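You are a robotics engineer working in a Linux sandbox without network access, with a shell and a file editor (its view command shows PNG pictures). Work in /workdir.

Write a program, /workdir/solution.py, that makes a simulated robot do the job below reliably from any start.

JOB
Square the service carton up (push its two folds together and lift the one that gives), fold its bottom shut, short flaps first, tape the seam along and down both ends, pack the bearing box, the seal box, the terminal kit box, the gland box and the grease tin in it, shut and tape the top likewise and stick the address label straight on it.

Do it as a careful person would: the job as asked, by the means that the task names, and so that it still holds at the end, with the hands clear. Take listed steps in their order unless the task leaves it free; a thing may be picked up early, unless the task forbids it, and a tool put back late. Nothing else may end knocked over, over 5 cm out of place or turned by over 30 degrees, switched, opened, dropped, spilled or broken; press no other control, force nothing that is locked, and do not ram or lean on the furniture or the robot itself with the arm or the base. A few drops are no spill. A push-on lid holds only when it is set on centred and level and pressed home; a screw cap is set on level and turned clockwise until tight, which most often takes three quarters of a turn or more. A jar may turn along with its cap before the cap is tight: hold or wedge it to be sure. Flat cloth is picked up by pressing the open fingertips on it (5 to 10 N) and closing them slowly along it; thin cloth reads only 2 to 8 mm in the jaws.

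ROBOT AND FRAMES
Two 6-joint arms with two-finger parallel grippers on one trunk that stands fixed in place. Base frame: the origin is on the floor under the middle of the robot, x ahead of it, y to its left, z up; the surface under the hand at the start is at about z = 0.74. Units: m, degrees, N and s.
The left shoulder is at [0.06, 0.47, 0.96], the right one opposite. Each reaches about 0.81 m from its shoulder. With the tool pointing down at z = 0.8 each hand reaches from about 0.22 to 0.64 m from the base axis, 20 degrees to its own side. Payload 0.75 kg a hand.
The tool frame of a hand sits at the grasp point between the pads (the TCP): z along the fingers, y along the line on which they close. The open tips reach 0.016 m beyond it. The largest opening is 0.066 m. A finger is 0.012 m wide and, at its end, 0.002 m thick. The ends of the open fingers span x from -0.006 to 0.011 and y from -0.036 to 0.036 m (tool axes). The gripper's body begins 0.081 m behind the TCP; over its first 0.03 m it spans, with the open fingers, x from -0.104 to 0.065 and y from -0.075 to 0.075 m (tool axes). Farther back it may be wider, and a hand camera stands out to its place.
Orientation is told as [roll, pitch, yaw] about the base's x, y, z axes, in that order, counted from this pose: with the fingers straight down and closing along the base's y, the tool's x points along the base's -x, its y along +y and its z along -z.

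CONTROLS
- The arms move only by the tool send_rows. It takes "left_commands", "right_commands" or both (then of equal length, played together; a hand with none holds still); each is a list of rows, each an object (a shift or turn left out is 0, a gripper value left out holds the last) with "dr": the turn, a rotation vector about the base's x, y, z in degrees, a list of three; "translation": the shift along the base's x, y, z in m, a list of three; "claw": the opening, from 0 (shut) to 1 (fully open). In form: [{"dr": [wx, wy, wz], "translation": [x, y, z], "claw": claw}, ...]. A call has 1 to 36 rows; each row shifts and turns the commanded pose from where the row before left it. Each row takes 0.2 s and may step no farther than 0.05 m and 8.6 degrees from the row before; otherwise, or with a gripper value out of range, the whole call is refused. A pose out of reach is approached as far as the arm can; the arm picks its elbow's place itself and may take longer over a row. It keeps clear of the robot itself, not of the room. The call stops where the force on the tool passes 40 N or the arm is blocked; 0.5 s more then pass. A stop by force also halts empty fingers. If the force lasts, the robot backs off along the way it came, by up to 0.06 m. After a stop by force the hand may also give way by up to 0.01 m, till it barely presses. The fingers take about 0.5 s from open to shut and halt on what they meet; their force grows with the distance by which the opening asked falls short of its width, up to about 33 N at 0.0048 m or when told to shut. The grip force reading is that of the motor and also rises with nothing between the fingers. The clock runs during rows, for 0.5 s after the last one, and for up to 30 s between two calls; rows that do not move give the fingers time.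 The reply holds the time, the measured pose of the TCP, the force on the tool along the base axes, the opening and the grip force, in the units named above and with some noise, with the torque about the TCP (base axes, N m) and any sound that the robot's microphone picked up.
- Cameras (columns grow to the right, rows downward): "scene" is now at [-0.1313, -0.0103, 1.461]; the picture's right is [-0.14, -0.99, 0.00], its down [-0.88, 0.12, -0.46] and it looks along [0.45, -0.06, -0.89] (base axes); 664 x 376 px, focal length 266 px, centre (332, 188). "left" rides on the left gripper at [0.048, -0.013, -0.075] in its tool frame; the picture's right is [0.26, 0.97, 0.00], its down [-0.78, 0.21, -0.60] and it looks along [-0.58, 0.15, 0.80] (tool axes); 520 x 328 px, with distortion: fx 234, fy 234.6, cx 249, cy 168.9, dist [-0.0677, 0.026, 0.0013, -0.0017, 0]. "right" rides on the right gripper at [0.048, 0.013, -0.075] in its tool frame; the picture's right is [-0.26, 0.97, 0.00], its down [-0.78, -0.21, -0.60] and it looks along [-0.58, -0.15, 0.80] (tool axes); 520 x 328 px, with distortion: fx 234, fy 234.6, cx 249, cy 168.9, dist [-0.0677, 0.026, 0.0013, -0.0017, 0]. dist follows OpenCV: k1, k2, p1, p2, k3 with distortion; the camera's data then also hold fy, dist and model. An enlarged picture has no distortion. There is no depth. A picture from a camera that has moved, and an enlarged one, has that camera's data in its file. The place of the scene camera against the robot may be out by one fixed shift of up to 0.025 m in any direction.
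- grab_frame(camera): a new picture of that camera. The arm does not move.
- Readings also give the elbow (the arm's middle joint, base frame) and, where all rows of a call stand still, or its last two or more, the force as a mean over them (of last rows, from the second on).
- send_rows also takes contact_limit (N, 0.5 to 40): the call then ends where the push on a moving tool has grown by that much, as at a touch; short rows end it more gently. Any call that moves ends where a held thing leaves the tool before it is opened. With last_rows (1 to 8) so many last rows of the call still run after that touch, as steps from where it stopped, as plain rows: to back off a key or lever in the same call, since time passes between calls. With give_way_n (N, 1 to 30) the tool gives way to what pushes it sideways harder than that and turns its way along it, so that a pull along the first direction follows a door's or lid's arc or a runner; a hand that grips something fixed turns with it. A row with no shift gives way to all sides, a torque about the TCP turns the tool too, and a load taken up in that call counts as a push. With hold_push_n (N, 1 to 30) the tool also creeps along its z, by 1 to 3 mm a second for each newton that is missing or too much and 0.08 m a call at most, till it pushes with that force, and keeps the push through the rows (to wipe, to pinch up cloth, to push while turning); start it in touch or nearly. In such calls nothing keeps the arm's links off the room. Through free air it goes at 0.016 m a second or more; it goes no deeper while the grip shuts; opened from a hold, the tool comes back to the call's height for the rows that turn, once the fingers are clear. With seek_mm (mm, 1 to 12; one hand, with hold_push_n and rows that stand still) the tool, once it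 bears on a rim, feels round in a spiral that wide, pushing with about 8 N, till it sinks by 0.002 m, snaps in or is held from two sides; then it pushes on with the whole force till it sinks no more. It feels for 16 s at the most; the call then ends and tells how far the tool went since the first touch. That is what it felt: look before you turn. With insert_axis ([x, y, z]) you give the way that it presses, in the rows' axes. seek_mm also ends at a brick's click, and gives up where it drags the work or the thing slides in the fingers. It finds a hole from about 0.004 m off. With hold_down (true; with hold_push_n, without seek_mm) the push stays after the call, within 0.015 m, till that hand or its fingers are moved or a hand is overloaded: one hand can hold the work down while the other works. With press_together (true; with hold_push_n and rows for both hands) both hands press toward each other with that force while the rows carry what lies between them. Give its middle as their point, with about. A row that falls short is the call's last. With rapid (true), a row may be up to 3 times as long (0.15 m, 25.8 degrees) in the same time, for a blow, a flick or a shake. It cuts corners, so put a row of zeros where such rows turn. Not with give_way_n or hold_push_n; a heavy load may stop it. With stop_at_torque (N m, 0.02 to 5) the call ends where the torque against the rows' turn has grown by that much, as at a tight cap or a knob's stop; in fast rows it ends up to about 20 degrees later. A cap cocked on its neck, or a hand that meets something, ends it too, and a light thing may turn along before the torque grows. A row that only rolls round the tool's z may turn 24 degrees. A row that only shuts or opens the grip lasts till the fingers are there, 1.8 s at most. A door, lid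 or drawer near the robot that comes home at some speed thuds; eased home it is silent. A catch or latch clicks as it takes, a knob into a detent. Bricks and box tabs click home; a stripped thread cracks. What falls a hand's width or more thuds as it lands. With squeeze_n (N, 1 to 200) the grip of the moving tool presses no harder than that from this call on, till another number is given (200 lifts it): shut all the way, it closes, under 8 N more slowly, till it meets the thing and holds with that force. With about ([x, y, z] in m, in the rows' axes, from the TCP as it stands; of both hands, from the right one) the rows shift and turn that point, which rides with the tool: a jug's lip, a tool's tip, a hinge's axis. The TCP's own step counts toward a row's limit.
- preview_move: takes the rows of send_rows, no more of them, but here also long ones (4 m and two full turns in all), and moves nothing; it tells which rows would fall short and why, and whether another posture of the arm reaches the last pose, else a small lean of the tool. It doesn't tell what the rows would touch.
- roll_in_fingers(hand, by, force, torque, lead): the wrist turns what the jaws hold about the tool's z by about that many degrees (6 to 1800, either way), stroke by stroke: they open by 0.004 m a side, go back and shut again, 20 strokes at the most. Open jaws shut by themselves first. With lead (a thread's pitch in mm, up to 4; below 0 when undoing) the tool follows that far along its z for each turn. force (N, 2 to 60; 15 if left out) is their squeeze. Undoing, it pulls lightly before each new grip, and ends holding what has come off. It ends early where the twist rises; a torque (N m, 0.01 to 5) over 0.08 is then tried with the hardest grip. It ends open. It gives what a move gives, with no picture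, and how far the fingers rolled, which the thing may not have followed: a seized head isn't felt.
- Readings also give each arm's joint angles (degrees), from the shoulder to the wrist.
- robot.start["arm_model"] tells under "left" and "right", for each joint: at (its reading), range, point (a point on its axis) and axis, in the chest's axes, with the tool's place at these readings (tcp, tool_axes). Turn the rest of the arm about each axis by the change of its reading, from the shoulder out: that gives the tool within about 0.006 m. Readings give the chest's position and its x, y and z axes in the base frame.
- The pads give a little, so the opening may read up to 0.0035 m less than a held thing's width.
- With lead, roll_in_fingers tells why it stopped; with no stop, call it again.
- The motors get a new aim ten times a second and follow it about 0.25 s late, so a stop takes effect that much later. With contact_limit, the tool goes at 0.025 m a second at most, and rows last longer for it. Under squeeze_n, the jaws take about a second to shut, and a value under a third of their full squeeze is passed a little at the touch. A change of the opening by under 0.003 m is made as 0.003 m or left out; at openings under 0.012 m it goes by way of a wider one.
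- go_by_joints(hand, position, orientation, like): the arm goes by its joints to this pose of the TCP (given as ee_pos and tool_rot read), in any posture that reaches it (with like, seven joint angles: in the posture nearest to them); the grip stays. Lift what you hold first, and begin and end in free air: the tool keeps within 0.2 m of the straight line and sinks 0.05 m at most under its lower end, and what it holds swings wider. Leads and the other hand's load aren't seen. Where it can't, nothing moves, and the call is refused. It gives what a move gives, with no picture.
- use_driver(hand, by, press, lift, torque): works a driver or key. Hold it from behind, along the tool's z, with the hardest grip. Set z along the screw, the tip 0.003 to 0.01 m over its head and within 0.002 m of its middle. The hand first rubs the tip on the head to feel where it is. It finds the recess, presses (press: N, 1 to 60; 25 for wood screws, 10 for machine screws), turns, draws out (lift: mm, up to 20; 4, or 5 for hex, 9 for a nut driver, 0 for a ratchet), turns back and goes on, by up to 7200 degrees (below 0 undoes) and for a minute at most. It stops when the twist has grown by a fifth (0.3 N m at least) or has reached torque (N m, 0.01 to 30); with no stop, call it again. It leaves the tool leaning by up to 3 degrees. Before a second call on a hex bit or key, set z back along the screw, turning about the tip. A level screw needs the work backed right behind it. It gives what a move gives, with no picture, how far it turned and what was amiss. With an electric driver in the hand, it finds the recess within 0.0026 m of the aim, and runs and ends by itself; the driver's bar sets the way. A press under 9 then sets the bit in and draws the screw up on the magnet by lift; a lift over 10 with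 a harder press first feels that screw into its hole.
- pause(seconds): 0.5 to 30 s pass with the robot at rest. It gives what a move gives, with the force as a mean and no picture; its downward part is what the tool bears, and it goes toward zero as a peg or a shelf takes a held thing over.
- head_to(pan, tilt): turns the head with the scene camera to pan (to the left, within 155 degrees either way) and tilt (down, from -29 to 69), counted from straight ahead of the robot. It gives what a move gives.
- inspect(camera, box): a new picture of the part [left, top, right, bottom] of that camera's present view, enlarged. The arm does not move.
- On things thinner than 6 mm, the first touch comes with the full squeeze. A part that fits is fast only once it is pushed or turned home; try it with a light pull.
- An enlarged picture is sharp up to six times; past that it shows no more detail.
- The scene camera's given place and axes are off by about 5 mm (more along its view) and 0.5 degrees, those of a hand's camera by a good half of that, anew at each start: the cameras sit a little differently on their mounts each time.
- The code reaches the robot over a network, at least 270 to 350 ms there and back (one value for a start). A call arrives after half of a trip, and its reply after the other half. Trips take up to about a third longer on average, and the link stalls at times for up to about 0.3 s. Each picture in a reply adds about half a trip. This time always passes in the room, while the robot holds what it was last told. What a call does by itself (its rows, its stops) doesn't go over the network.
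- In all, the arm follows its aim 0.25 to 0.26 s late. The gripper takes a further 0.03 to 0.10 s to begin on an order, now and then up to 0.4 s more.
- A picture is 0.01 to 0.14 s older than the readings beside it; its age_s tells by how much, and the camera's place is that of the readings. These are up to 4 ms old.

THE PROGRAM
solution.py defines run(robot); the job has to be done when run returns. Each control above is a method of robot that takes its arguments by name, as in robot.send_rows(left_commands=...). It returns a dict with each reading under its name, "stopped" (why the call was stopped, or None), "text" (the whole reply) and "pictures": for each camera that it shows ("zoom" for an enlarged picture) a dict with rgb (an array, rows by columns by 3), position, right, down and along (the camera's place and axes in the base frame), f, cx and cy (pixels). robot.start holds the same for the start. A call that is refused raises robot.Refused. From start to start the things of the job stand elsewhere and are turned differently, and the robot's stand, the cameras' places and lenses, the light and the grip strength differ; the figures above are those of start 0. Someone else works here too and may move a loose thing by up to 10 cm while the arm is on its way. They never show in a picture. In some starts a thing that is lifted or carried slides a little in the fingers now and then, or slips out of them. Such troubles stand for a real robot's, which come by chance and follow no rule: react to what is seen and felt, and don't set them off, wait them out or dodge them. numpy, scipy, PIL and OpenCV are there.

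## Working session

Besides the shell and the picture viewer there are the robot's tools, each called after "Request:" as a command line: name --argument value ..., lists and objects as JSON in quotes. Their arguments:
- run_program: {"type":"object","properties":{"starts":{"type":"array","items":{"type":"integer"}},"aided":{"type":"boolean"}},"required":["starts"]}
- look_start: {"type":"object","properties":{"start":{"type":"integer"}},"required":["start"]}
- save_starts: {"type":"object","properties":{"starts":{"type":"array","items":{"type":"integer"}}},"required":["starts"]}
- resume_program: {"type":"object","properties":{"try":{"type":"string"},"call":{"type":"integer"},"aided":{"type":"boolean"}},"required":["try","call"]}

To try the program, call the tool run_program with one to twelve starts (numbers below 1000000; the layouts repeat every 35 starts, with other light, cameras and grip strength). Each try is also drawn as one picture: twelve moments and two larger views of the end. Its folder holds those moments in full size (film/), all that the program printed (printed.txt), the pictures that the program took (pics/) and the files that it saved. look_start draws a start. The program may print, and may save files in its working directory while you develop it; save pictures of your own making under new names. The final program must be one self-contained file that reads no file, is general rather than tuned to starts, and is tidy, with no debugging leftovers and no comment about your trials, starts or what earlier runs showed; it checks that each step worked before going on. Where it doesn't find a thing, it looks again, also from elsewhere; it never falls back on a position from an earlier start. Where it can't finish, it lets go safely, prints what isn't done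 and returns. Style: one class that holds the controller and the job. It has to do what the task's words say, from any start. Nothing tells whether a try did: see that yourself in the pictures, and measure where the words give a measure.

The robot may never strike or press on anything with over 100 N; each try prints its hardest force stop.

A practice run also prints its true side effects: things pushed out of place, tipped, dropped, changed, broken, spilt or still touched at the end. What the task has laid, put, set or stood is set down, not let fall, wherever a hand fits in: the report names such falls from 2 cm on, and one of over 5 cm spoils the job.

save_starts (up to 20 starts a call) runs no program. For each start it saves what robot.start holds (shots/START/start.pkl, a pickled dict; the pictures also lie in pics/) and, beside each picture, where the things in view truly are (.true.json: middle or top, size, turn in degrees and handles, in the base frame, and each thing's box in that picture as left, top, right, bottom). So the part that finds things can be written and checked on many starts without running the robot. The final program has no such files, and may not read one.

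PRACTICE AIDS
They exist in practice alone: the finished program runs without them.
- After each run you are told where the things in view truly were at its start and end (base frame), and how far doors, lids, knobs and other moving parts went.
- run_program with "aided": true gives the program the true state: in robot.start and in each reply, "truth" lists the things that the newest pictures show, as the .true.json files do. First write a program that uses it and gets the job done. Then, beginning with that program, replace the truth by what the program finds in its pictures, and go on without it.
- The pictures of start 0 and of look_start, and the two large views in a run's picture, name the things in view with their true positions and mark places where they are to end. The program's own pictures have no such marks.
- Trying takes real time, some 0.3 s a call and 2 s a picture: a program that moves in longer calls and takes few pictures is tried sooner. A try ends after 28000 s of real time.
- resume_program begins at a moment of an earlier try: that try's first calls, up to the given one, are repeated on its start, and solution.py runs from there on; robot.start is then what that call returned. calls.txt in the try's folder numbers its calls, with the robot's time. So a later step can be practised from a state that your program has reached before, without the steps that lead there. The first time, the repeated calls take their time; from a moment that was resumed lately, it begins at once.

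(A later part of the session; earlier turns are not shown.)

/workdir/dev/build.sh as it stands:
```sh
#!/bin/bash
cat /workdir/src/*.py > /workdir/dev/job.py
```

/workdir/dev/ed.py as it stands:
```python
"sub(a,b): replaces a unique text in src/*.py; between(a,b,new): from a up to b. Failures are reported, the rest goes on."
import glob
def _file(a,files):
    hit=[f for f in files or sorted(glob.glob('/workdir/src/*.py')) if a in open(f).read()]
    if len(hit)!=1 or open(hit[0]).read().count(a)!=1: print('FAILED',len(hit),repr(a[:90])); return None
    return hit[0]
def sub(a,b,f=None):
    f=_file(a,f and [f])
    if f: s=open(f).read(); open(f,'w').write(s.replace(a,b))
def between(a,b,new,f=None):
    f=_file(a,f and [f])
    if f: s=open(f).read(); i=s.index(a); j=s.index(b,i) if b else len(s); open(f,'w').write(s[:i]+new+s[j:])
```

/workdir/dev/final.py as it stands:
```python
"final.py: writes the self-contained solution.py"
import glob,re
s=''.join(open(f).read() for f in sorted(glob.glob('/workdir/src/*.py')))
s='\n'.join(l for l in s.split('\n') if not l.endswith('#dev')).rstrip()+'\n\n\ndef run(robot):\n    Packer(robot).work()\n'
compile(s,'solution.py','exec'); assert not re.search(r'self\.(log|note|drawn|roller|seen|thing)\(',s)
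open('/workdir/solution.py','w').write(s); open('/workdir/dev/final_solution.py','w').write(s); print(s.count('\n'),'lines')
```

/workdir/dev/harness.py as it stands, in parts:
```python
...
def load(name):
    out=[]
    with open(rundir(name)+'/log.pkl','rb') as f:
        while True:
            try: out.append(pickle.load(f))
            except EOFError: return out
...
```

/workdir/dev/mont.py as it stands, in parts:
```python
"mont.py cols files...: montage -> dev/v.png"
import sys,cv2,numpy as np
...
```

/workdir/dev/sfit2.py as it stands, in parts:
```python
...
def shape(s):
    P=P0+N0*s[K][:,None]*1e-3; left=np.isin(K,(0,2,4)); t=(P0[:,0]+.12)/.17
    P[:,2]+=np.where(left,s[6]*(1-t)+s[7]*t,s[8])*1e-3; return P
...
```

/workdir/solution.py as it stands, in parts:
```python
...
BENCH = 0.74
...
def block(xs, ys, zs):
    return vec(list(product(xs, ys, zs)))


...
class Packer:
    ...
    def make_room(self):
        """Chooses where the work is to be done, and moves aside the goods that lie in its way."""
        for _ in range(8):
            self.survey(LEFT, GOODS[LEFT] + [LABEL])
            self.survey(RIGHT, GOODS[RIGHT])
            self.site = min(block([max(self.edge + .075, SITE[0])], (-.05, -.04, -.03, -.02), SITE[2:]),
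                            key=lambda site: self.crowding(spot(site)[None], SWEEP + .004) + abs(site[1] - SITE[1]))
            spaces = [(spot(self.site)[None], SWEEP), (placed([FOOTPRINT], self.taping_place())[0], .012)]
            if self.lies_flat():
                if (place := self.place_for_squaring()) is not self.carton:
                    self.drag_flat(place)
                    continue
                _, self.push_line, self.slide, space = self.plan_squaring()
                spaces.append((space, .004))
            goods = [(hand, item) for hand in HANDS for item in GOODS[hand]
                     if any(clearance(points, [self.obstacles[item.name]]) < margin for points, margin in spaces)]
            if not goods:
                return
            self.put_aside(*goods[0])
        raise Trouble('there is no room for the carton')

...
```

```bash
cd /workdir; cmp solution.py dev/final_v4.py; uniq -c runs/129_start165/printed.txt | cut -c1-140 | head -12; sed -n '/def drag_out/,$p' src/50_pack.py
```

```text
      1 Trying to pick up the terminal kit box: the terminal kit box is not where it was.
      6 Trying to pick up the terminal kit box: the hand cannot get at the terminal kit box.
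      1 Trying to pack the terminal kit box: the terminal kit box cannot be picked up.
      7 Trying to pick up the terminal kit box: the hand cannot get at the terminal kit box.
      1 Trying to pack the terminal kit box: the terminal kit box cannot be picked up.
      7 Trying to pick up the terminal kit box: the hand cannot get at the terminal kit box.
      1 Trying to pack the terminal kit box: the terminal kit box cannot be picked up.
      7 Trying to pick up the terminal kit box: the hand cannot get at the terminal kit box.
      1 Trying to pack the terminal kit box: the terminal kit box cannot be picked up.
      1 Not done: pack the terminal kit box; pack the gland box; pack the grease tin; bend the front flap up again; fold the short top flaps
    def drag_out(self, hand, item):
        """Draws an item that cannot be grasped where it lies into the open, under the shut fingertips."""
        def on_top(place, slant, height=0.):
            return at(spot(place, item.size[2] + height), aim(*slant), -Z * 4 * (height == 0))

        def hand_room(places, slant):
            poses = [on_top(place, slant, height) for place in places for height in (0, .05)]
            return min(clearance(swept(poses, 0), obstacles), .01) - max(self.strain(hand, pose) for pose in poses)

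        def merit(end):
            way = np.linspace(start, end, 6)[1:]
            gap = clearance(np.concatenate([placed([base], place)[0] for place in way]), obstacles)
            return (3 * min(gap, hand_room(way, slant), end[0] - self.edge - .05, .005) - np.linalg.norm(end - start) / 50
                    + max(self.best_grasp(hand, item, end, (20, 10, 0, 30))[0], -.02 - stretch(hand, on_top(end, slant)) / 20))

        start, obstacles = self.places[item.name], self.in_the_way(item)
        base = block(*(np.linspace(-.5, .5, 5) * item.size[axis] for axis in (0, 1)), [0])
        slant = max(product(bearing(spot(start) - shoulder(hand)) + vec(0, -20, 20, -45, 45), range(15, 66, 5)),
                    key=lambda slant: hand_room([start], slant))
        way = max((rz(heading) @ X * length for heading, length in product(range(0, 360, 20), (.04, .07, .1, .13, .16))),
                  key=lambda way: merit(start + way))
        self.log('drag out', item.name, start, way, slant, hand_room([start], slant), merit(start + way))  #dev
        if hand_room([start], slant) < -.005:
            raise Trouble(f'the hand cannot get at the {item.name}')
        start = self.hover(hand, item, on_top(start, slant, .05))
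        self.move(**{hand: on_top(start, slant, .012)}, speed=.06, claw=0)
        self.settle(hand)
        self.move(**{hand: on_top(start, slant)}, rows=4)
        self.move(**{hand: on_top(start + way, slant)}, speed=.03)
        self.note('dragged', self.thing(item.name), at=spot(start + way))  #dev
        self.move(**{hand: [lifted := on_top(start + way, slant, .05), self.above(hand, lifted)]}, speed=.08)

    def put_aside(self, hand, item):
        """Moves an item to a place where it is out of the way and easy to take."""
        def releasing():
            return self.grasp_pose(item, place, release._replace(skew=grasp.skew, roll=grasp.roll / 2))

        room, grasp = self.best_grasp(hand, item, self.places[item.name], (20, 10, 0, 30, 40, 50), True)
        if room < -.004:
            return self.drag_out(hand, item)
        reserved = [(self.site, vec(2, 2, 1) * SWEEP, SWEEP)]
        if self.lies_flat():
            reserved.append((moved(self.carton, .085, self.push_line), vec(.52, .02, .1)))
        if hand == RIGHT:
            reserved.append((moved(self.packing_place(), y=-.05), vec(.28, .25, .1)))
        if GUN.name in self.obstacles:
            reserved.append((moved(self.obstacles[GUN.name][0], -.045, -.09), vec(.2, .2, .1)))
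        wanted = vec(.42, .28, 0) if hand == LEFT else vec(self.edge + .07, -.33, 0)
        places = self.free_places(wanted, drum(0, 0, np.hypot(*item.size[:2]) / 2, [0]), .04, self.in_the_way(item) + reserved,
                                  np.arange(self.edge + .055, .53, .02), np.arange(.12, .6, .02) * SIDE[hand])
        for least, place, turn in product((.009, .004), places[:120], (-90, -120, -60, -150)):
            place[2] = bearing(spot(place) - shoulder(hand)) + turn
            room_there, release = self.best_grasp(hand, item, place, [grasp.lean])
            if (release and room_there > min(room, .01) - .005 and self.reachable(hand, releasing(), 12)
                    and self.packing_grasp(hand, item, place)[0] > least):
                break
        else:
            raise Trouble(f'there is no place for the {item.name}')
        self.log('aside', item.name, self.places[item.name], place, grasp, release)  #dev
        surveyed = self.places[item.name]
        grasp = self.pick_up(hand, item, grasp)
        place[:2] += np.clip((self.places[item.name] - surveyed)[:2], -.015, .015)     # its neighbours were seen as far off
        over = at(spot(place, item.size[2] + .025), releasing()[1], offset=self.in_hand[0])
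        self.travel(**{hand: self.above(hand, over)})
        self.set_down(hand, item, [[over]])
        self.move(**{hand: [shifted(self.goal[hand], Z * .04), self.above(hand, over)]})

    def fetch(self, hand, item):
        """Picks an item up with the fingers leaning as they have to in the carton, after moving it if that takes more room."""
        for attempt in range(7):
            self.survey(hand, [item])
            room, grasp = self.packing_grasp(hand, item, self.places[item.name])
            self.log('room', room, grasp)  #dev
            try:
                if room < .003 * (attempt == 0) or attempt == 3:
                    self.put_aside(hand, item)
                    continue
                self.find_standing(0, (AJAR, 0), 8, [LEFT] if hand == LEFT else HANDS)
                self.pick_up(hand, item, grasp)
                return self.measure_held(hand, item)
            except Trouble as trouble:
                self.log('TROUBLE in fetch', trouble)  #dev
                print(f'Trying to pick up the {item.name}: {trouble}.')
                self.withdraw(hand)
        raise Trouble(f'the {item.name} cannot be picked up')

    def in_carton(self, point, heading, lean, force=ZERO, offset=TIP):
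        """A waypoint inside. Toward the far end the hand tilts, to keep clear of the wall."""
        return self.on_carton(point, spin(Y * min(0, .042 - point[0]) * 700) @ aim(heading, lean), force, offset)

    def pack(self, hand, item, u, w, heading=-90, slide=0.):
        """Puts an item level on the carton's floor, with the fingers set so that the hand fits in, and gives the way out."""
        def over(height, inward=0., more_lean=0., along=-slide):
            return self.in_carton(vec(u + along, w - np.sign(w) * inward, FLOOR + item.size[2] / 2 + height),
                                  heading, level + more_lean, offset=self.middle_in_hand(item))

        level = item.lean
        if hand == LEFT:
            if self.opening(RIGHT) > .02:
                self.find_standing(0, (AJAR, 0), 8)
                self.grip_long_flaps(RIGHT)
            self.move(right=self.goal[RIGHT])
            self.settle(RIGHT)
        self.fetch(hand, item)
        top = self.above(hand, over(.1, .012, 8))
        self.travel(**{hand: top}, rest=3)
        self.measure_held(hand, item)
        level = np.clip(np.degrees(np.arctan2(*-self.in_hand[1][::2, 2])), item.lean - 5, item.lean + 5)
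        routes = [[over(.15, .012, 5), over(.1, .012), over(.055, .012), over(.045)]]
        routes += [[over(.045), over(.045, inward, 0, along - slide)] for inward, along in ((.006, 0), (-.005, 0), (0, -.006), (0, .006))]
        self.set_down(hand, item, routes, FLOOR, slide)
        del self.obstacles[item.name]
        return [over(.045, along=0), over(.1, .012), over(.15, .012, 5), top]

    def check_packed(self, item, u, w):
        """Looks into the carton whether the item lies flat in its place. In there its print tells more than its colour."""
        inside = item._replace(size=item.size + Z * FLOOR, likeness=lambda colours: colours.any(-1))
        self.travel(facing(LEFT, *placed([vec((-.03, .1, .31), (-.01, -.05, 0))], self.carton)[0]), claw=1, rest=3)
        place, match = self.search_print(self.look(LEFT), inside, moved(self.carton, u, w), (.065, .065))
        self.log('packed', item.name, match and (spot(place) - spot(self.carton)) @ rz(self.carton[2]), match and wrap(place[2] - self.carton[2], 90), match, self.thing(item.name))  #dev
        if match < .6:
            raise Trouble(f'the {item.name} does not lie in its place')
        self.packed.append(item.name)

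    def pack_bearings(self):
        """They go to the back, to leave room in front, and the hand can only push them there."""
        def tips(w, height, lean):
            return self.in_carton(vec(.049, w, height), -90, lean)

        self.pack(LEFT, BEARINGS, .049, -.022)
        self.shift(left=Z * .031, speed=.06)
        self.move(tips(-.066, .058, 25), claw=0, speed=.06)
        self.settle(LEFT)
        self.move([tips(-.066, .027, 25), tips(-.03, .027, 16), tips(-.002, .027, 7)], speed=.03)
        self.note('pushed', self.thing(BEARINGS.name), radius=.12)  #dev
        self.move([tips(-.035, .04, 17), tips(-.04, .15, 22), self.above(LEFT, tips(-.04, .15, 28))], speed=.08)
        self.check_packed(BEARINGS, .047, .036)

    def pack_seals(self):
        """They are low enough for the short flap to pass over them, so the back of a finger pushes them to the end."""
        def tips(u, height, push=0.):
            return self.in_carton(vec(u, -.042, height), -90, 20, -X * push)

        way_out = self.pack(LEFT, SEALS, -.028, -.036)
        self.shift(left=Z * .029, speed=.06)
        self.move(tips(.036, .046), claw=1, speed=.06)
        self.settle(LEFT)
        self.move([tips(.036, .02), tips(-.03, .022, 1), tips(-.037, .022, 2)], speed=.03)
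        self.note('pushed', self.thing(SEALS.name), radius=.12)  #dev
        self.move([tips(-.02, .04)] + way_out, speed=.08)
        self.check_packed(SEALS, -.093, -.04)

    def pack_terminals(self):
        self.move(self.pack(LEFT, TERMINALS, -.02, -.036), speed=.08)
        self.check_packed(TERMINALS, -.02, -.036)

    def pack_glands(self):
        self.move(self.pack(LEFT, GLANDS, .046, -.04), speed=.08)
        self.check_packed(GLANDS, .046, -.04)

    def pack_tin(self):
        if self.opening(RIGHT) < .02:
            self.leave_long_flaps(AJAR, [RIGHT])
        self.move(right=self.pack(RIGHT, TIN, -.018, .041, 110, .02), speed=.08)
        self.park(RIGHT)
        self.check_packed(TIN, -.018, .041)
```

View /workdir/runs/129_start165/film.png

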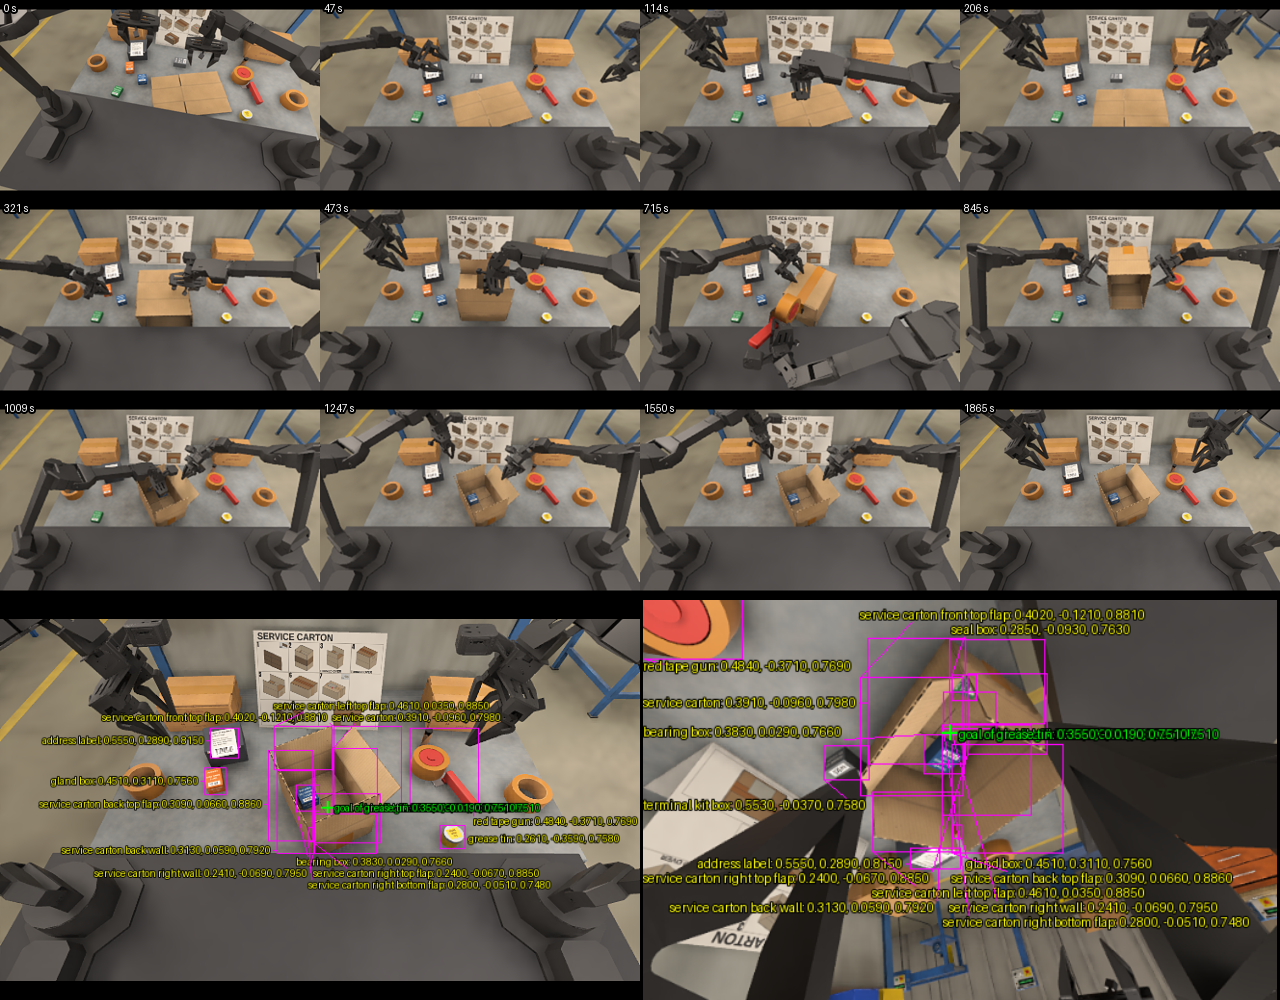

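```bash
cd /workdir && PYTHONPATH=dev python3 - <<'E'
from ed import *
sub("""                spaces.append((space, .004))
""", """                behind = block(self.site[0] + np.arange(.15, .31, .03), np.arange(-.12, .031, .03), [BENCH])
                spaces += [(space, .004), (behind, .02)]       # the hands do not reach past the standing carton
""")
E
python3 dev/final.py && python3 -m py_compile solution.py && grep -cE "#dev|\.log\(|\.note\(|self\.seen|self\.drawn" solution.py; cp solution.py dev/final_v5.py
python3 - <<'E'
import sys,pickle; sys.path.insert(0,'/workdir/dev')
L=pickle.load(open('/workdir/dev/layouts.pkl','rb'))
for n,l in (L.items() if isinstance(L,dict) else enumerate(L)):
    g={k:v[:2].round(2).tolist() for k,v in l.items() if ('box' in k or 'tin' in k) and v[0]>.44 and abs(v[1])<.13}
    if g: print(n,g)
E
timeout 70 python3 dev/dry.py -q 25 2>&1 | grep -v "stretch" | head -12 | cut -c1-300
```

```text
2066 lines
0
Traceback (most recent call last):
  File "<stdin>", line 4, in <module>
KeyError: 0
```

```bash
cd /workdir && timeout 60 python3 dev/dry.py 25 2>&1 | grep -v " stretch " | head -14 | cut -c1-400
python3 - <<'E'
import pickle,numpy as np
L=pickle.load(open('/workdir/dev/layouts.pkl','rb'))
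for n,l in (L.items() if isinstance(L,dict) else enumerate(L)):
    g={k:np.round(v[:2],2).tolist() for k,v in l.items() if k.endswith((' box',' tin')) and v[0]>.44 and abs(v[1])<.15}
    if g: print(n,g)
E
```

```text
25 site [ 0.35 -0.04] line 0.000 slide 0.06 platfor:16 bearing:12 | drag [  0.316   0.019 -73.   ] by [  0.016   0.    -17.   ] ; make_room: aside terminal kit box [0.552 0.015]->[0.357 0.3  ]
Traceback (most recent call last):
  File "<stdin>", line 4, in <module>
KeyError: 0
```

Request:
run_program --starts '[200,112,113,124,108]'

```text
start 200: the program ran to its end; ended at 2007 s after 979 calls; force stops 0; side effects: none; picture: runs/130_start200/film.png
truly, at the start (base frame, m): bearing box middle [0.378, 0.214, 0.757], turned -71.0 degrees; service carton inside top [0.274, 0.006, 0.828], turned -73.0 degrees; seal box middle [0.271, 0.331, 0.752], turned -99.0 degrees; terminal kit box middle [0.552, 0.015, 0.758], turned -1.0 degrees; gland box middle [0.451, 0.311, 0.756], turned -73.0 degrees; grease tin middle [0.261, -0.359, 0.758], turned -73.0 degrees; address label middle [0.555, 0.289, 0.815], turned -75.0 degrees; service carton back bottom flap middle [0.277, -0.17, 0.752], turned to 0.0 degrees (shut 90.0, open 0.0); service carton left top flap middle [0.392, 0.08, 0.749], turned to 0.0 degrees (shut 90.0, open 0.0); service carton back wall middle [0.367, -0.143, 0.752], turned to 178.0 degrees (shut 90.0, open 0.0); service carton front bottom flap middle [0.227, -0.008, 0.742], turned to 0.0 degrees (shut 90.0, open 0.0); service carton left bottom flap middle [0.22, 0.027, 0.749], turned to 0.0 degrees (shut 90.0, open 0.0); service carton left wall middle [0.306, 0.053, 0.749], turned to 2.0 degrees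 (shut 90.0, open 0.0); service carton front top flap middle [0.406, 0.048, 0.742], turned to 0.0 degrees (shut 90.0, open 0.0); service carton back top flap middle [0.456, -0.115, 0.752], turned to 0.0 degrees (shut 90.0, open 0.0); label feeder middle [0.58, 0.296, 0.777], turned -75.0 degrees
truly, at the end (base frame, m): service carton middle [0.311, -0.136, 0.792], turned 153.0 degrees; address label middle [0.332, -0.094, 0.845], turned -117.0 degrees; service carton front top flap middle [0.33, -0.097, 0.843], turned to 90.2 degrees (shut 90.0, open 0.0); service carton left top flap middle [0.422, -0.094, 0.839], turned to 89.9 degrees (shut 90.0, open 0.0); service carton right top flap middle [0.281, -0.024, 0.839], turned to 89.9 degrees (shut 90.0, open 0.0); service carton back top flap middle [0.373, -0.021, 0.843], turned to 89.8 degrees (shut 90.0, open 0.0); service carton left wall middle [0.46, -0.114, 0.792], turned to 91.0 degrees (shut 90.0, open 0.0); red tape gun middle [0.483, -0.37, 0.769], turned 22.0 degrees; service carton back wall middle [0.392, 0.018, 0.792], turned to 89.0 degrees (shut 90.0, open 0.0); service carton right wall middle [0.243, -0.004, 0.792], turned to 91.0 degrees (shut 90.0, open 0.0)
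truly, parts that move: service carton back bottom flap turns from 90 (shut) to 0 (open) degrees: 0 at the start, 0 to 90.3 on the way, 90 at the end; service carton left top flap turns from 90 (shut) to 0 (open) degrees: 0 at the start, 0 to 131.6 on the way, 89.9 at the end; service carton back wall turns from 90 (shut) to 0 (open) degrees: 178 at the start, 45 to 178 on the way, 89 at the end; service carton front bottom flap turns from 90 (shut) to 0 (open) degrees: 0 at the start, -1.2 to 90.3 on the way, 90 at the end; service carton left bottom flap turns from 90 (shut) to 0 (open) degrees: 0 at the start, -39.6 to 151.2 on the way, 89.7 at the end; service carton left wall turns from 90 (shut) to 0 (open) degrees: 2 at the start, 2 to 135 on the way, 91 at the end; service carton front top flap turns from 90 (shut) to 0 (open) degrees: 0 at the start, -73.6 to 90.3 on the way, 90.2 at the end; service carton back top flap turns from 90 (shut) to 0 (open) degrees: 0 at the start, -28 to 90.3 on the way, 89.8 at the end
The carton is packed, taped and labelled.

start 112: the program ran to its end; ended at 1993 s after 951 calls; force stops 0; side effects: none; picture: runs/130_start112/film.png
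truly, at the start (base frame, m): service carton middle [0.382, -0.019, 0.742], turned -77.0 degrees; bearing box middle [0.423, 0.303, 0.757], turned 73.0 degrees; service carton inside top [0.338, -0.029, 0.828], turned -77.0 degrees; seal box middle [0.326, 0.26, 0.752], turned 171.0 degrees; terminal kit box middle [0.567, 0.087, 0.758], turned 3.0 degrees; gland box middle [0.33, 0.166, 0.756], turned 176.0 degrees; grease tin middle [0.308, -0.379, 0.758], turned -93.0 degrees; address label middle [0.512, 0.317, 0.815], turned -92.0 degrees; label feeder middle [0.538, 0.316, 0.777], turned -92.0 degrees; service carton left bottom flap middle [0.286, -0.005, 0.749], turned to 0.0 degrees (shut 90.0, open 0.0); service carton front bottom flap middle [0.29, -0.04, 0.742], turned to 0.0 degrees (shut 90.0, open 0.0); service carton left top flap middle [0.461, 0.036, 0.749], turned to 0.0 degrees (shut 90.0, open 0.0); service carton left wall middle [0.374, 0.015, 0.749], turned to 2.0 degrees (shut 90.0, open 0.0); service carton back bottom flap middle [0.329, -0.206, 0.752], turned to 0.0 degrees (shut 90.0, open 0.0); service carton back wall middle [0.42, -0.184, 0.752], turned to 178.0 degrees (shut 90.0, open 0.0); service carton front top flap middle [0.473, 0.002, 0.742], turned to 0.0 degrees (shut 90.0, open 0.0)
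truly, at the end (base frame, m): service carton middle [0.305, -0.129, 0.792], turned 152.0 degrees; address label middle [0.327, -0.094, 0.845], turned -118.0 degrees; service carton front top flap middle [0.325, -0.091, 0.843], turned to 90.2 degrees (shut 90.0, open 0.0); service carton left top flap middle [0.418, -0.089, 0.839], turned to 90.0 degrees (shut 90.0, open 0.0); service carton right top flap middle [0.277, -0.019, 0.839], turned to 90.0 degrees (shut 90.0, open 0.0); service carton back top flap middle [0.371, -0.017, 0.843], turned to 89.9 degrees (shut 90.0, open 0.0); service carton left wall middle [0.456, -0.11, 0.792], turned to 92.1 degrees (shut 90.0, open 0.0); service carton front bottom flap middle [0.325, -0.091, 0.742], turned to 90.0 degrees (shut 90.0, open 0.0); service carton back wall middle [0.391, 0.022, 0.792], turned to 87.9 degrees (shut 90.0, open 0.0); service carton right wall middle [0.24, 0.003, 0.792], turned to 92.1 degrees (shut 90.0, open 0.0); red tape gun middle [0.478, -0.398, 0.769], turned 5.0 degrees; label feeder middle [0.538, 0.316, 0.777], turned -92.0 degrees
truly, parts that move: service carton left bottom flap turns from 90 (shut) to 0 (open) degrees: 0 at the start, -39.1 to 151.7 on the way, 89.8 at the end; service carton front bottom flap turns from 90 (shut) to 0 (open) degrees: 0 at the start, 0 to 90.3 on the way, 90 at the end; service carton left top flap turns from 90 (shut) to 0 (open) degrees: 0 at the start, 0 to 131.7 on the way, 90 at the end; service carton left wall turns from 90 (shut) to 0 (open) degrees: 2 at the start, 2 to 135 on the way, 92.1 at the end; service carton back bottom flap turns from 90 (shut) to 0 (open) degrees: 0 at the start, 0 to 90.4 on the way, 90 at the end; service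 carton back wall turns from 90 (shut) to 0 (open) degrees: 178 at the start, 45 to 178 on the way, 87.9 at the end; service carton front top flap turns from 90 (shut) to 0 (open) degrees: 0 at the start, -73.1 to 90.3 on the way, 90.2 at the end; service carton back top flap turns from 90 (shut) to 0 (open) degrees: 0 at the start, -29.3 to 90.3 on the way, 89.9 at the end
The carton is packed, taped and labelled.

start 113: the program ran to its end; ended at 1956 s after 926 calls; force stops 0; side effects: none; picture: runs/130_start113/film.png
truly, at the start (base frame, m): service carton middle [0.36, 0.01, 0.742], turned -90.0 degrees; bearing box middle [0.323, 0.222, 0.757], turned -94.0 degrees; service carton inside top [0.315, 0.01, 0.828], turned -90.0 degrees; seal box middle [0.372, 0.327, 0.752], turned 172.0 degrees; terminal kit box middle [0.452, 0.225, 0.758], turned 142.0 degrees; gland box middle [0.493, 0.373, 0.756], turned -169.0 degrees; grease tin middle [0.309, -0.328, 0.758], turned -105.0 degrees; address label middle [0.601, 0.213, 0.815], turned -111.0 degrees; service carton back wall middle [0.36, -0.16, 0.752], turned to 178.0 degrees (shut 90.0, open 0.0); service carton back bottom flap middle [0.266, -0.16, 0.752], turned to 0.0 degrees (shut 90.0, open 0.0); service carton left wall middle [0.36, 0.045, 0.749], turned to 2.0 degrees (shut 90.0, open 0.0); service carton front bottom flap middle [0.266, 0.01, 0.742], turned to 0.0 degrees (shut 90.0, open 0.0); service carton back top flap middle [0.454, -0.16, 0.752], turned to 0.0 degrees (shut 90.0, open 0.0); service carton left bottom flap middle [0.27, 0.045, 0.749], turned to 0.0 degrees (shut 90.0, open 0.0); service carton front top flap middle [0.454, 0.01, 0.742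], turned to 0.0 degrees (shut 90.0, open 0.0); service carton left top flap middle [0.45, 0.045, 0.749], turned to 0.0 degrees (shut 90.0, open 0.0)
truly, at the end (base frame, m): service carton middle [0.308, -0.138, 0.792], turned 153.0 degrees; address label middle [0.332, -0.101, 0.845], turned -117.0 degrees; service carton front top flap middle [0.327, -0.1, 0.843], turned to 90.2 degrees (shut 90.0, open 0.0); service carton left top flap middle [0.421, -0.097, 0.839], turned to 89.9 degrees (shut 90.0, open 0.0); service carton right top flap middle [0.279, -0.028, 0.839], turned to 89.9 degrees (shut 90.0, open 0.0); service carton back top flap middle [0.373, -0.025, 0.843], turned to 89.9 degrees (shut 90.0, open 0.0); service carton left wall middle [0.459, -0.118, 0.792], turned to 92.1 degrees (shut 90.0, open 0.0); red tape gun middle [0.469, -0.386, 0.769], turned 26.0 degrees; service carton front bottom flap middle [0.327, -0.1, 0.742], turned to 90.0 degrees (shut 90.0, open 0.0); service carton right wall middle [0.242, -0.007, 0.792], turned to 92.1 degrees (shut 90.0, open 0.0); service carton back wall middle [0.392, 0.014, 0.792], turned to 87.9 degrees (shut 90.0, open 0.0)
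truly, parts that move: service carton back wall turns from 90 (shut) to 0 (open) degrees: 178 at the start, 45 to 178 on the way, 87.9 at the end; service carton back bottom flap turns from 90 (shut) to 0 (open) degrees: 0 at the start, 0 to 90.3 on the way, 90 at the end; service carton left wall turns from 90 (shut) to 0 (open) degrees: 2 at the start, 2 to 135 on the way, 92.1 at the end; service carton front bottom flap turns from 90 (shut) to 0 (open) degrees: 0 at the start, -0.7 to 90.3 on the way, 90 at the end; service carton back top flap turns from 90 (shut) to 0 (open) degrees: 0 at the start, -28.8 to 90.3 on the way, 89.9 at the end; service carton left bottom flap turns from 90 (shut) to 0 (open) degrees: 0 at the start, -40 to 151.1 on the way, 89.7 at the end; service carton front top flap turns from 90 (shut) to 0 (open) degrees: 0 at the start, -73.8 to 90.3 on the way, 90.2 at the end; service carton left top flap turns from 90 (shut) to 0 (open) degrees: 0 at the start, 0 to 131.7 on the way, 89.9 at the end
The carton is packed, taped and labelled.

start 124: the program ran to its end; ended at 1989 s after 936 calls; force stops 0; side effects: none; picture: runs/130_start124/film.png
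truly, at the start (base frame, m): bearing box middle [0.336, 0.16, 0.757], turned -115.0 degrees; service carton inside top [0.445, -0.015, 0.828], turned -90.0 degrees; seal box middle [0.446, 0.34, 0.752], turned -97.0 degrees; terminal kit box middle [0.421, 0.23, 0.758], turned 177.0 degrees; gland box middle [0.349, 0.268, 0.756], turned -179.0 degrees; grease tin middle [0.37, -0.37, 0.758], turned -90.0 degrees; address label middle [0.64, 0.23, 0.815], turned -90.0 degrees; service carton back bottom flap middle [0.396, -0.185, 0.752], turned to 0.0 degrees (shut 90.0, open 0.0); service carton front bottom flap middle [0.396, -0.015, 0.742], turned to 0.0 degrees (shut 90.0, open 0.0); service carton left bottom flap middle [0.4, 0.02, 0.749], turned to 0.0 degrees (shut 90.0, open 0.0); service carton back wall middle [0.49, -0.185, 0.752], turned to 178.0 degrees (shut 90.0, open 0.0); service carton left wall middle [0.49, 0.02, 0.749], turned to 2.0 degrees (shut 90.0, open 0.0); service carton back top flap middle [0.584, -0.185, 0.752], turned to 0.0 degrees (shut 90.0, open 0.0); service carton front top flap middle [0.584, -0.015, 0.742], turned to 0.0 degrees (shut 90.0, open 0.0); service carton left top flap middle [0.58, 0.02, 0.749], turned to 0.0 degrees (shut 90.0, open 0.0); red tape gun middle [0.514, -0.436, 0.769], turned 10.0 degrees
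truly, at the end (base frame, m): service carton middle [0.335, -0.136, 0.792], turned 153.0 degrees; address label middle [0.354, -0.096, 0.845], turned -117.0 degrees; service carton front top flap middle [0.355, -0.098, 0.843], turned to 90.2 degrees (shut 90.0, open 0.0); service carton left top flap middle [0.446, -0.095, 0.839], turned to 90.0 degrees (shut 90.0, open 0.0); service carton right top flap middle [0.306, -0.025, 0.839], turned to 90.0 degrees (shut 90.0, open 0.0); service carton back top flap middle [0.397, -0.022, 0.843], turned to 89.8 degrees (shut 90.0, open 0.0); service carton left wall middle [0.484, -0.116, 0.792], turned to 91.0 degrees (shut 90.0, open 0.0); service carton right wall middle [0.268, -0.004, 0.792], turned to 91.0 degrees (shut 90.0, open 0.0); service carton back wall middle [0.417, 0.017, 0.792], turned to 89.0 degrees (shut 90.0, open 0.0); red tape gun middle [0.516, -0.434, 0.769], turned 13.0 degrees
truly, parts that move: service carton back bottom flap turns from 90 (shut) to 0 (open) degrees: 0 at the start, 0 to 90.3 on the way, 89.9 at the end; service carton front bottom flap turns from 90 (shut) to 0 (open) degrees: 0 at the start, -0.4 to 90.3 on the way, 90 at the end; service carton left bottom flap turns from 90 (shut) to 0 (open) degrees: 0 at the start, -41.4 to 151.2 on the way, 89.7 at the end; service carton back wall turns from 90 (shut) to 0 (open) degrees: 178 at the start, 45 to 178 on the way, 89 at the end; service carton left wall turns from 90 (shut) to 0 (open) degrees: 2 at the start, 2 to 135 on the way, 91 at the end; service carton back top flap turns from 90 (shut) to 0 (open) degrees: 0 at the start, -29 to 90.3 on the way, 89.8 at the end; service carton front top flap turns from 90 (shut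) to 0 (open) degrees: 0 at the start, -73.8 to 90.3 on the way, 90.2 at the end; service carton left top flap turns from 90 (shut) to 0 (open) degrees: 0 at the start, 0 to 131.7 on the way, 90 at the end
The carton is packed, taped and labelled.

start 108: the program ran to its end; ended at 1980 s after 966 calls; force stops 0; side effects: none; picture: runs/130_start108/film.png
truly, at the start (base frame, m): service carton middle [0.383, -0.044, 0.742], turned -78.0 degrees; bearing box middle [0.301, 0.198, 0.757], turned -79.0 degrees; service carton inside top [0.34, -0.054, 0.828], turned -78.0 degrees; seal box middle [0.471, 0.362, 0.752], turned 91.0 degrees; terminal kit box middle [0.399, 0.159, 0.758], turned 70.0 degrees; gland box middle [0.325, 0.336, 0.756], turned -97.0 degrees; grease tin middle [0.258, -0.345, 0.758], turned -90.0 degrees; address label middle [0.568, 0.11, 0.815], turned -59.0 degrees; service carton front bottom flap middle [0.292, -0.064, 0.742], turned to 0.0 degrees (shut 90.0, open 0.0); service carton left bottom flap middle [0.288, -0.029, 0.749], turned to 0.0 degrees (shut 90.0, open 0.0); service carton left wall middle [0.376, -0.01, 0.749], turned to 2.0 degrees (shut 90.0, open 0.0); service carton back bottom flap middle [0.328, -0.23, 0.752], turned to 0.0 degrees (shut 90.0, open 0.0); service carton back wall middle [0.42, -0.21, 0.752], turned to 178.0 degrees (shut 90.0, open 0.0); service carton left top flap middle [0.463, 0.009, 0.749], turned to 0.0 degrees (shut 90.0, open 0.0); service carton front top flap middle [0.475, -0.024, 0.742], turned to 0.0 degrees (shut 90.0, open 0.0); service carton back top flap middle [0.511, -0.19, 0.752], turned to 0.0 degrees (shut 90.0, open 0.0)
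truly, at the end (base frame, m): service carton middle [0.305, -0.127, 0.792], turned 153.0 degrees; address label middle [0.351, -0.091, 0.845], turned -114.0 degrees; service carton front top flap middle [0.325, -0.089, 0.843], turned to 90.2 degrees (shut 90.0, open 0.0); service carton left top flap middle [0.418, -0.086, 0.839], turned to 89.9 degrees (shut 90.0, open 0.0); service carton right top flap middle [0.277, -0.017, 0.839], turned to 89.9 degrees (shut 90.0, open 0.0); service carton back top flap middle [0.37, -0.014, 0.843], turned to 90.1 degrees (shut 90.0, open 0.0); service carton left wall middle [0.456, -0.107, 0.792], turned to 92.1 degrees (shut 90.0, open 0.0); service carton back wall middle [0.39, 0.024, 0.792], turned to 87.9 degrees (shut 90.0, open 0.0); service carton right wall middle [0.239, 0.004, 0.792], turned to 92.1 degrees (shut 90.0, open 0.0); red tape gun middle [0.474, -0.417, 0.769], turned -1.0 degrees; parcel tape roll middle [0.44, 0.465, 0.764], turned -90.0 degrees
truly, parts that move: service carton front bottom flap turns from 90 (shut) to 0 (open) degrees: 0 at the start, -0.1 to 90.4 on the way, 90 at the end; service carton left bottom flap turns from 90 (shut) to 0 (open) degrees: 0 at the start, -39.5 to 151.6 on the way, 89.7 at the end; service carton left wall turns from 90 (shut) to 0 (open) degrees: 2 at the start, 2 to 135 on the way, 92.1 at the end; service carton back bottom flap turns from 90 (shut) to 0 (open) degrees: 0 at the start, 0 to 90.3 on the way, 90 at the end; service carton back wall turns from 90 (shut) to 0 (open) degrees: 178 at the start, 45 to 178 on the way, 87.9 at the end; service carton left top flap turns from 90 (shut) to 0 (open) degrees: 0 at the start, 0 to 131.7 on the way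, 89.9 at the end; service carton front top flap turns from 90 (shut) to 0 (open) degrees: 0 at the start, -72.1 to 90.3 on the way, 90.2 at the end; service carton back top flap turns from 90 (shut) to 0 (open) degrees: 0 at the start, -28.4 to 90.3 on the way, 90.1 at the end
Trying to pick up the seal box: the fingers do not get down beside the seal box.
The carton is packed, taped and labelled.
```

```bash
cd /workdir; cmp solution.py dev/final_v5.py && python3 - <<'E'
import cv2,numpy as np,glob
ims=[]
for r in ['129_start104','129_start105','129_start110','129_start122','130_start200','130_start112','130_start113','130_start124','130_start108']:
    f=sorted(glob.glob(f'runs/{r}/film/*.png'))[-1]; im=cv2.imread(f); h,w=im.shape[:2]
    c=cv2.resize(im[int(h*.2):int(h*.66),int(w*.28):int(w*.78)],(520,270),interpolation=cv2.INTER_CUBIC)
    cv2.putText(c,r[9:],(4,18),0,.7,(0,255,255),2); ims.append(c)
cv2.imwrite('dev/v.png',np.vstack([np.hstack(ims[i:i+3]) for i in (0,3,6)]))
E
grep -n "LABEL =" -A2 src/00_head.py; cat src/70_label.py | grep -v '#dev' | sed -n '/def stick_label/,$p'
```

```text
398:LABEL = Item('address label', vec(.092, .13, .075), Z, grey,
399-             ((.413, -.438, .438, 1), (.33, .33, .39, .7), (.3, -.07, .18, .85), (.29, -.32, -.17, .55)))
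400-PINCH, LABEL_W = .045, -.043                        # from the label's middle to the fingertips; from the seam to it
    def stick_label(self):
        """The left hand lays it down from its far end, and the right one presses it on all over."""
        def holding(u, up, lean):
            return self.by_label(spot(moved(self.carton, u - PINCH, w), self.rim + .002 + up), self.carton[2] + turn,
                                 lean, self.label_skew)

        def pressing(u, across, up=0.):
            return self.on_carton(vec(u, LABEL_W + across, self.rim + .002 + up), aim(90, 20, 90), -Z * 5 * (up == 0))

        def dab(*us):
            self.move(right=[pressing(u, across * (-1) ** i, up) for i, u in enumerate(us)
                             for across in (-.028, -.01, .01, .028) for up in (.012, 0, 0, .012)], speed=.04, rows=2)

        w, turn = LABEL_W, 0
        middle = spot(moved(self.carton, 0, w), self.rim + .06)
        self.travel(holding(.014, .085, 70), facing(RIGHT, middle + rz(self.carton[2]) @ vec(.03, -.13, .14), middle), rest=3)
        self.settle(LEFT)
        view, (point, rotation) = self.look(RIGHT), self.pose(LEFT)

        def hanging(values):
            axes = rz(self.carton[2]) @ spin(Y * (40 + values[3])) @ spin(vec(values[4], 0, 0)) @ rz(values[5] - 90)
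            return point + rotation @ TIP + values[:3] + axes @ Y * PINCH, axes

        values, match = fit_print(view, LABEL, hanging, vec(.004, .004, .004, 8, 4, 4))
        if match < .45:
            raise Trouble('the label is not in the fingers')
        if abs(values[5]) > 4:
            turn, w = -values[5], w - values[:3] @ rz(self.carton[2]) @ Y - PINCH * np.radians(-values[5])
        self.move([holding(.014, .05, 70), holding(.004, .025, 60), holding(0, .009, 50)], speed=.025)
        self.travel(right=pressing(.047, 0, .04), claw=0)
        self.move(right=pressing(.047, 0, .012))
        self.settle(RIGHT)
        dab(.047, .028)
        self.move(right=[pressing(.028, 0, .012), pressing(.028, 0)], speed=.04, rows=2)
        self.grip(.2, LEFT)
        self.move([holding(-.03, .011, 50), holding(-.06, .03, 50)], speed=.02)
        self.move(holding(-.06, .1, 50))
        self.flip_wrist(LEFT)
        self.move(right=pressing(.028, 0, .012), speed=.04)
        dab(.01, -.01, -.028, -.047)
        self.shift(right=Z * .06)
        self.find_standing(90, 90, 3)
        place, match = self.locate_print(self.look(RIGHT), LABEL._replace(size=LABEL.size * (1, 1, 0) + Z * (self.rim + .002)),
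                                         moved(self.carton, 0, LABEL_W) - Z * 90)
        if match < .7 or abs(wrap(place[2] - self.carton[2], 90)) > 8:
            raise Trouble('the label does not lie flat and straight')
```

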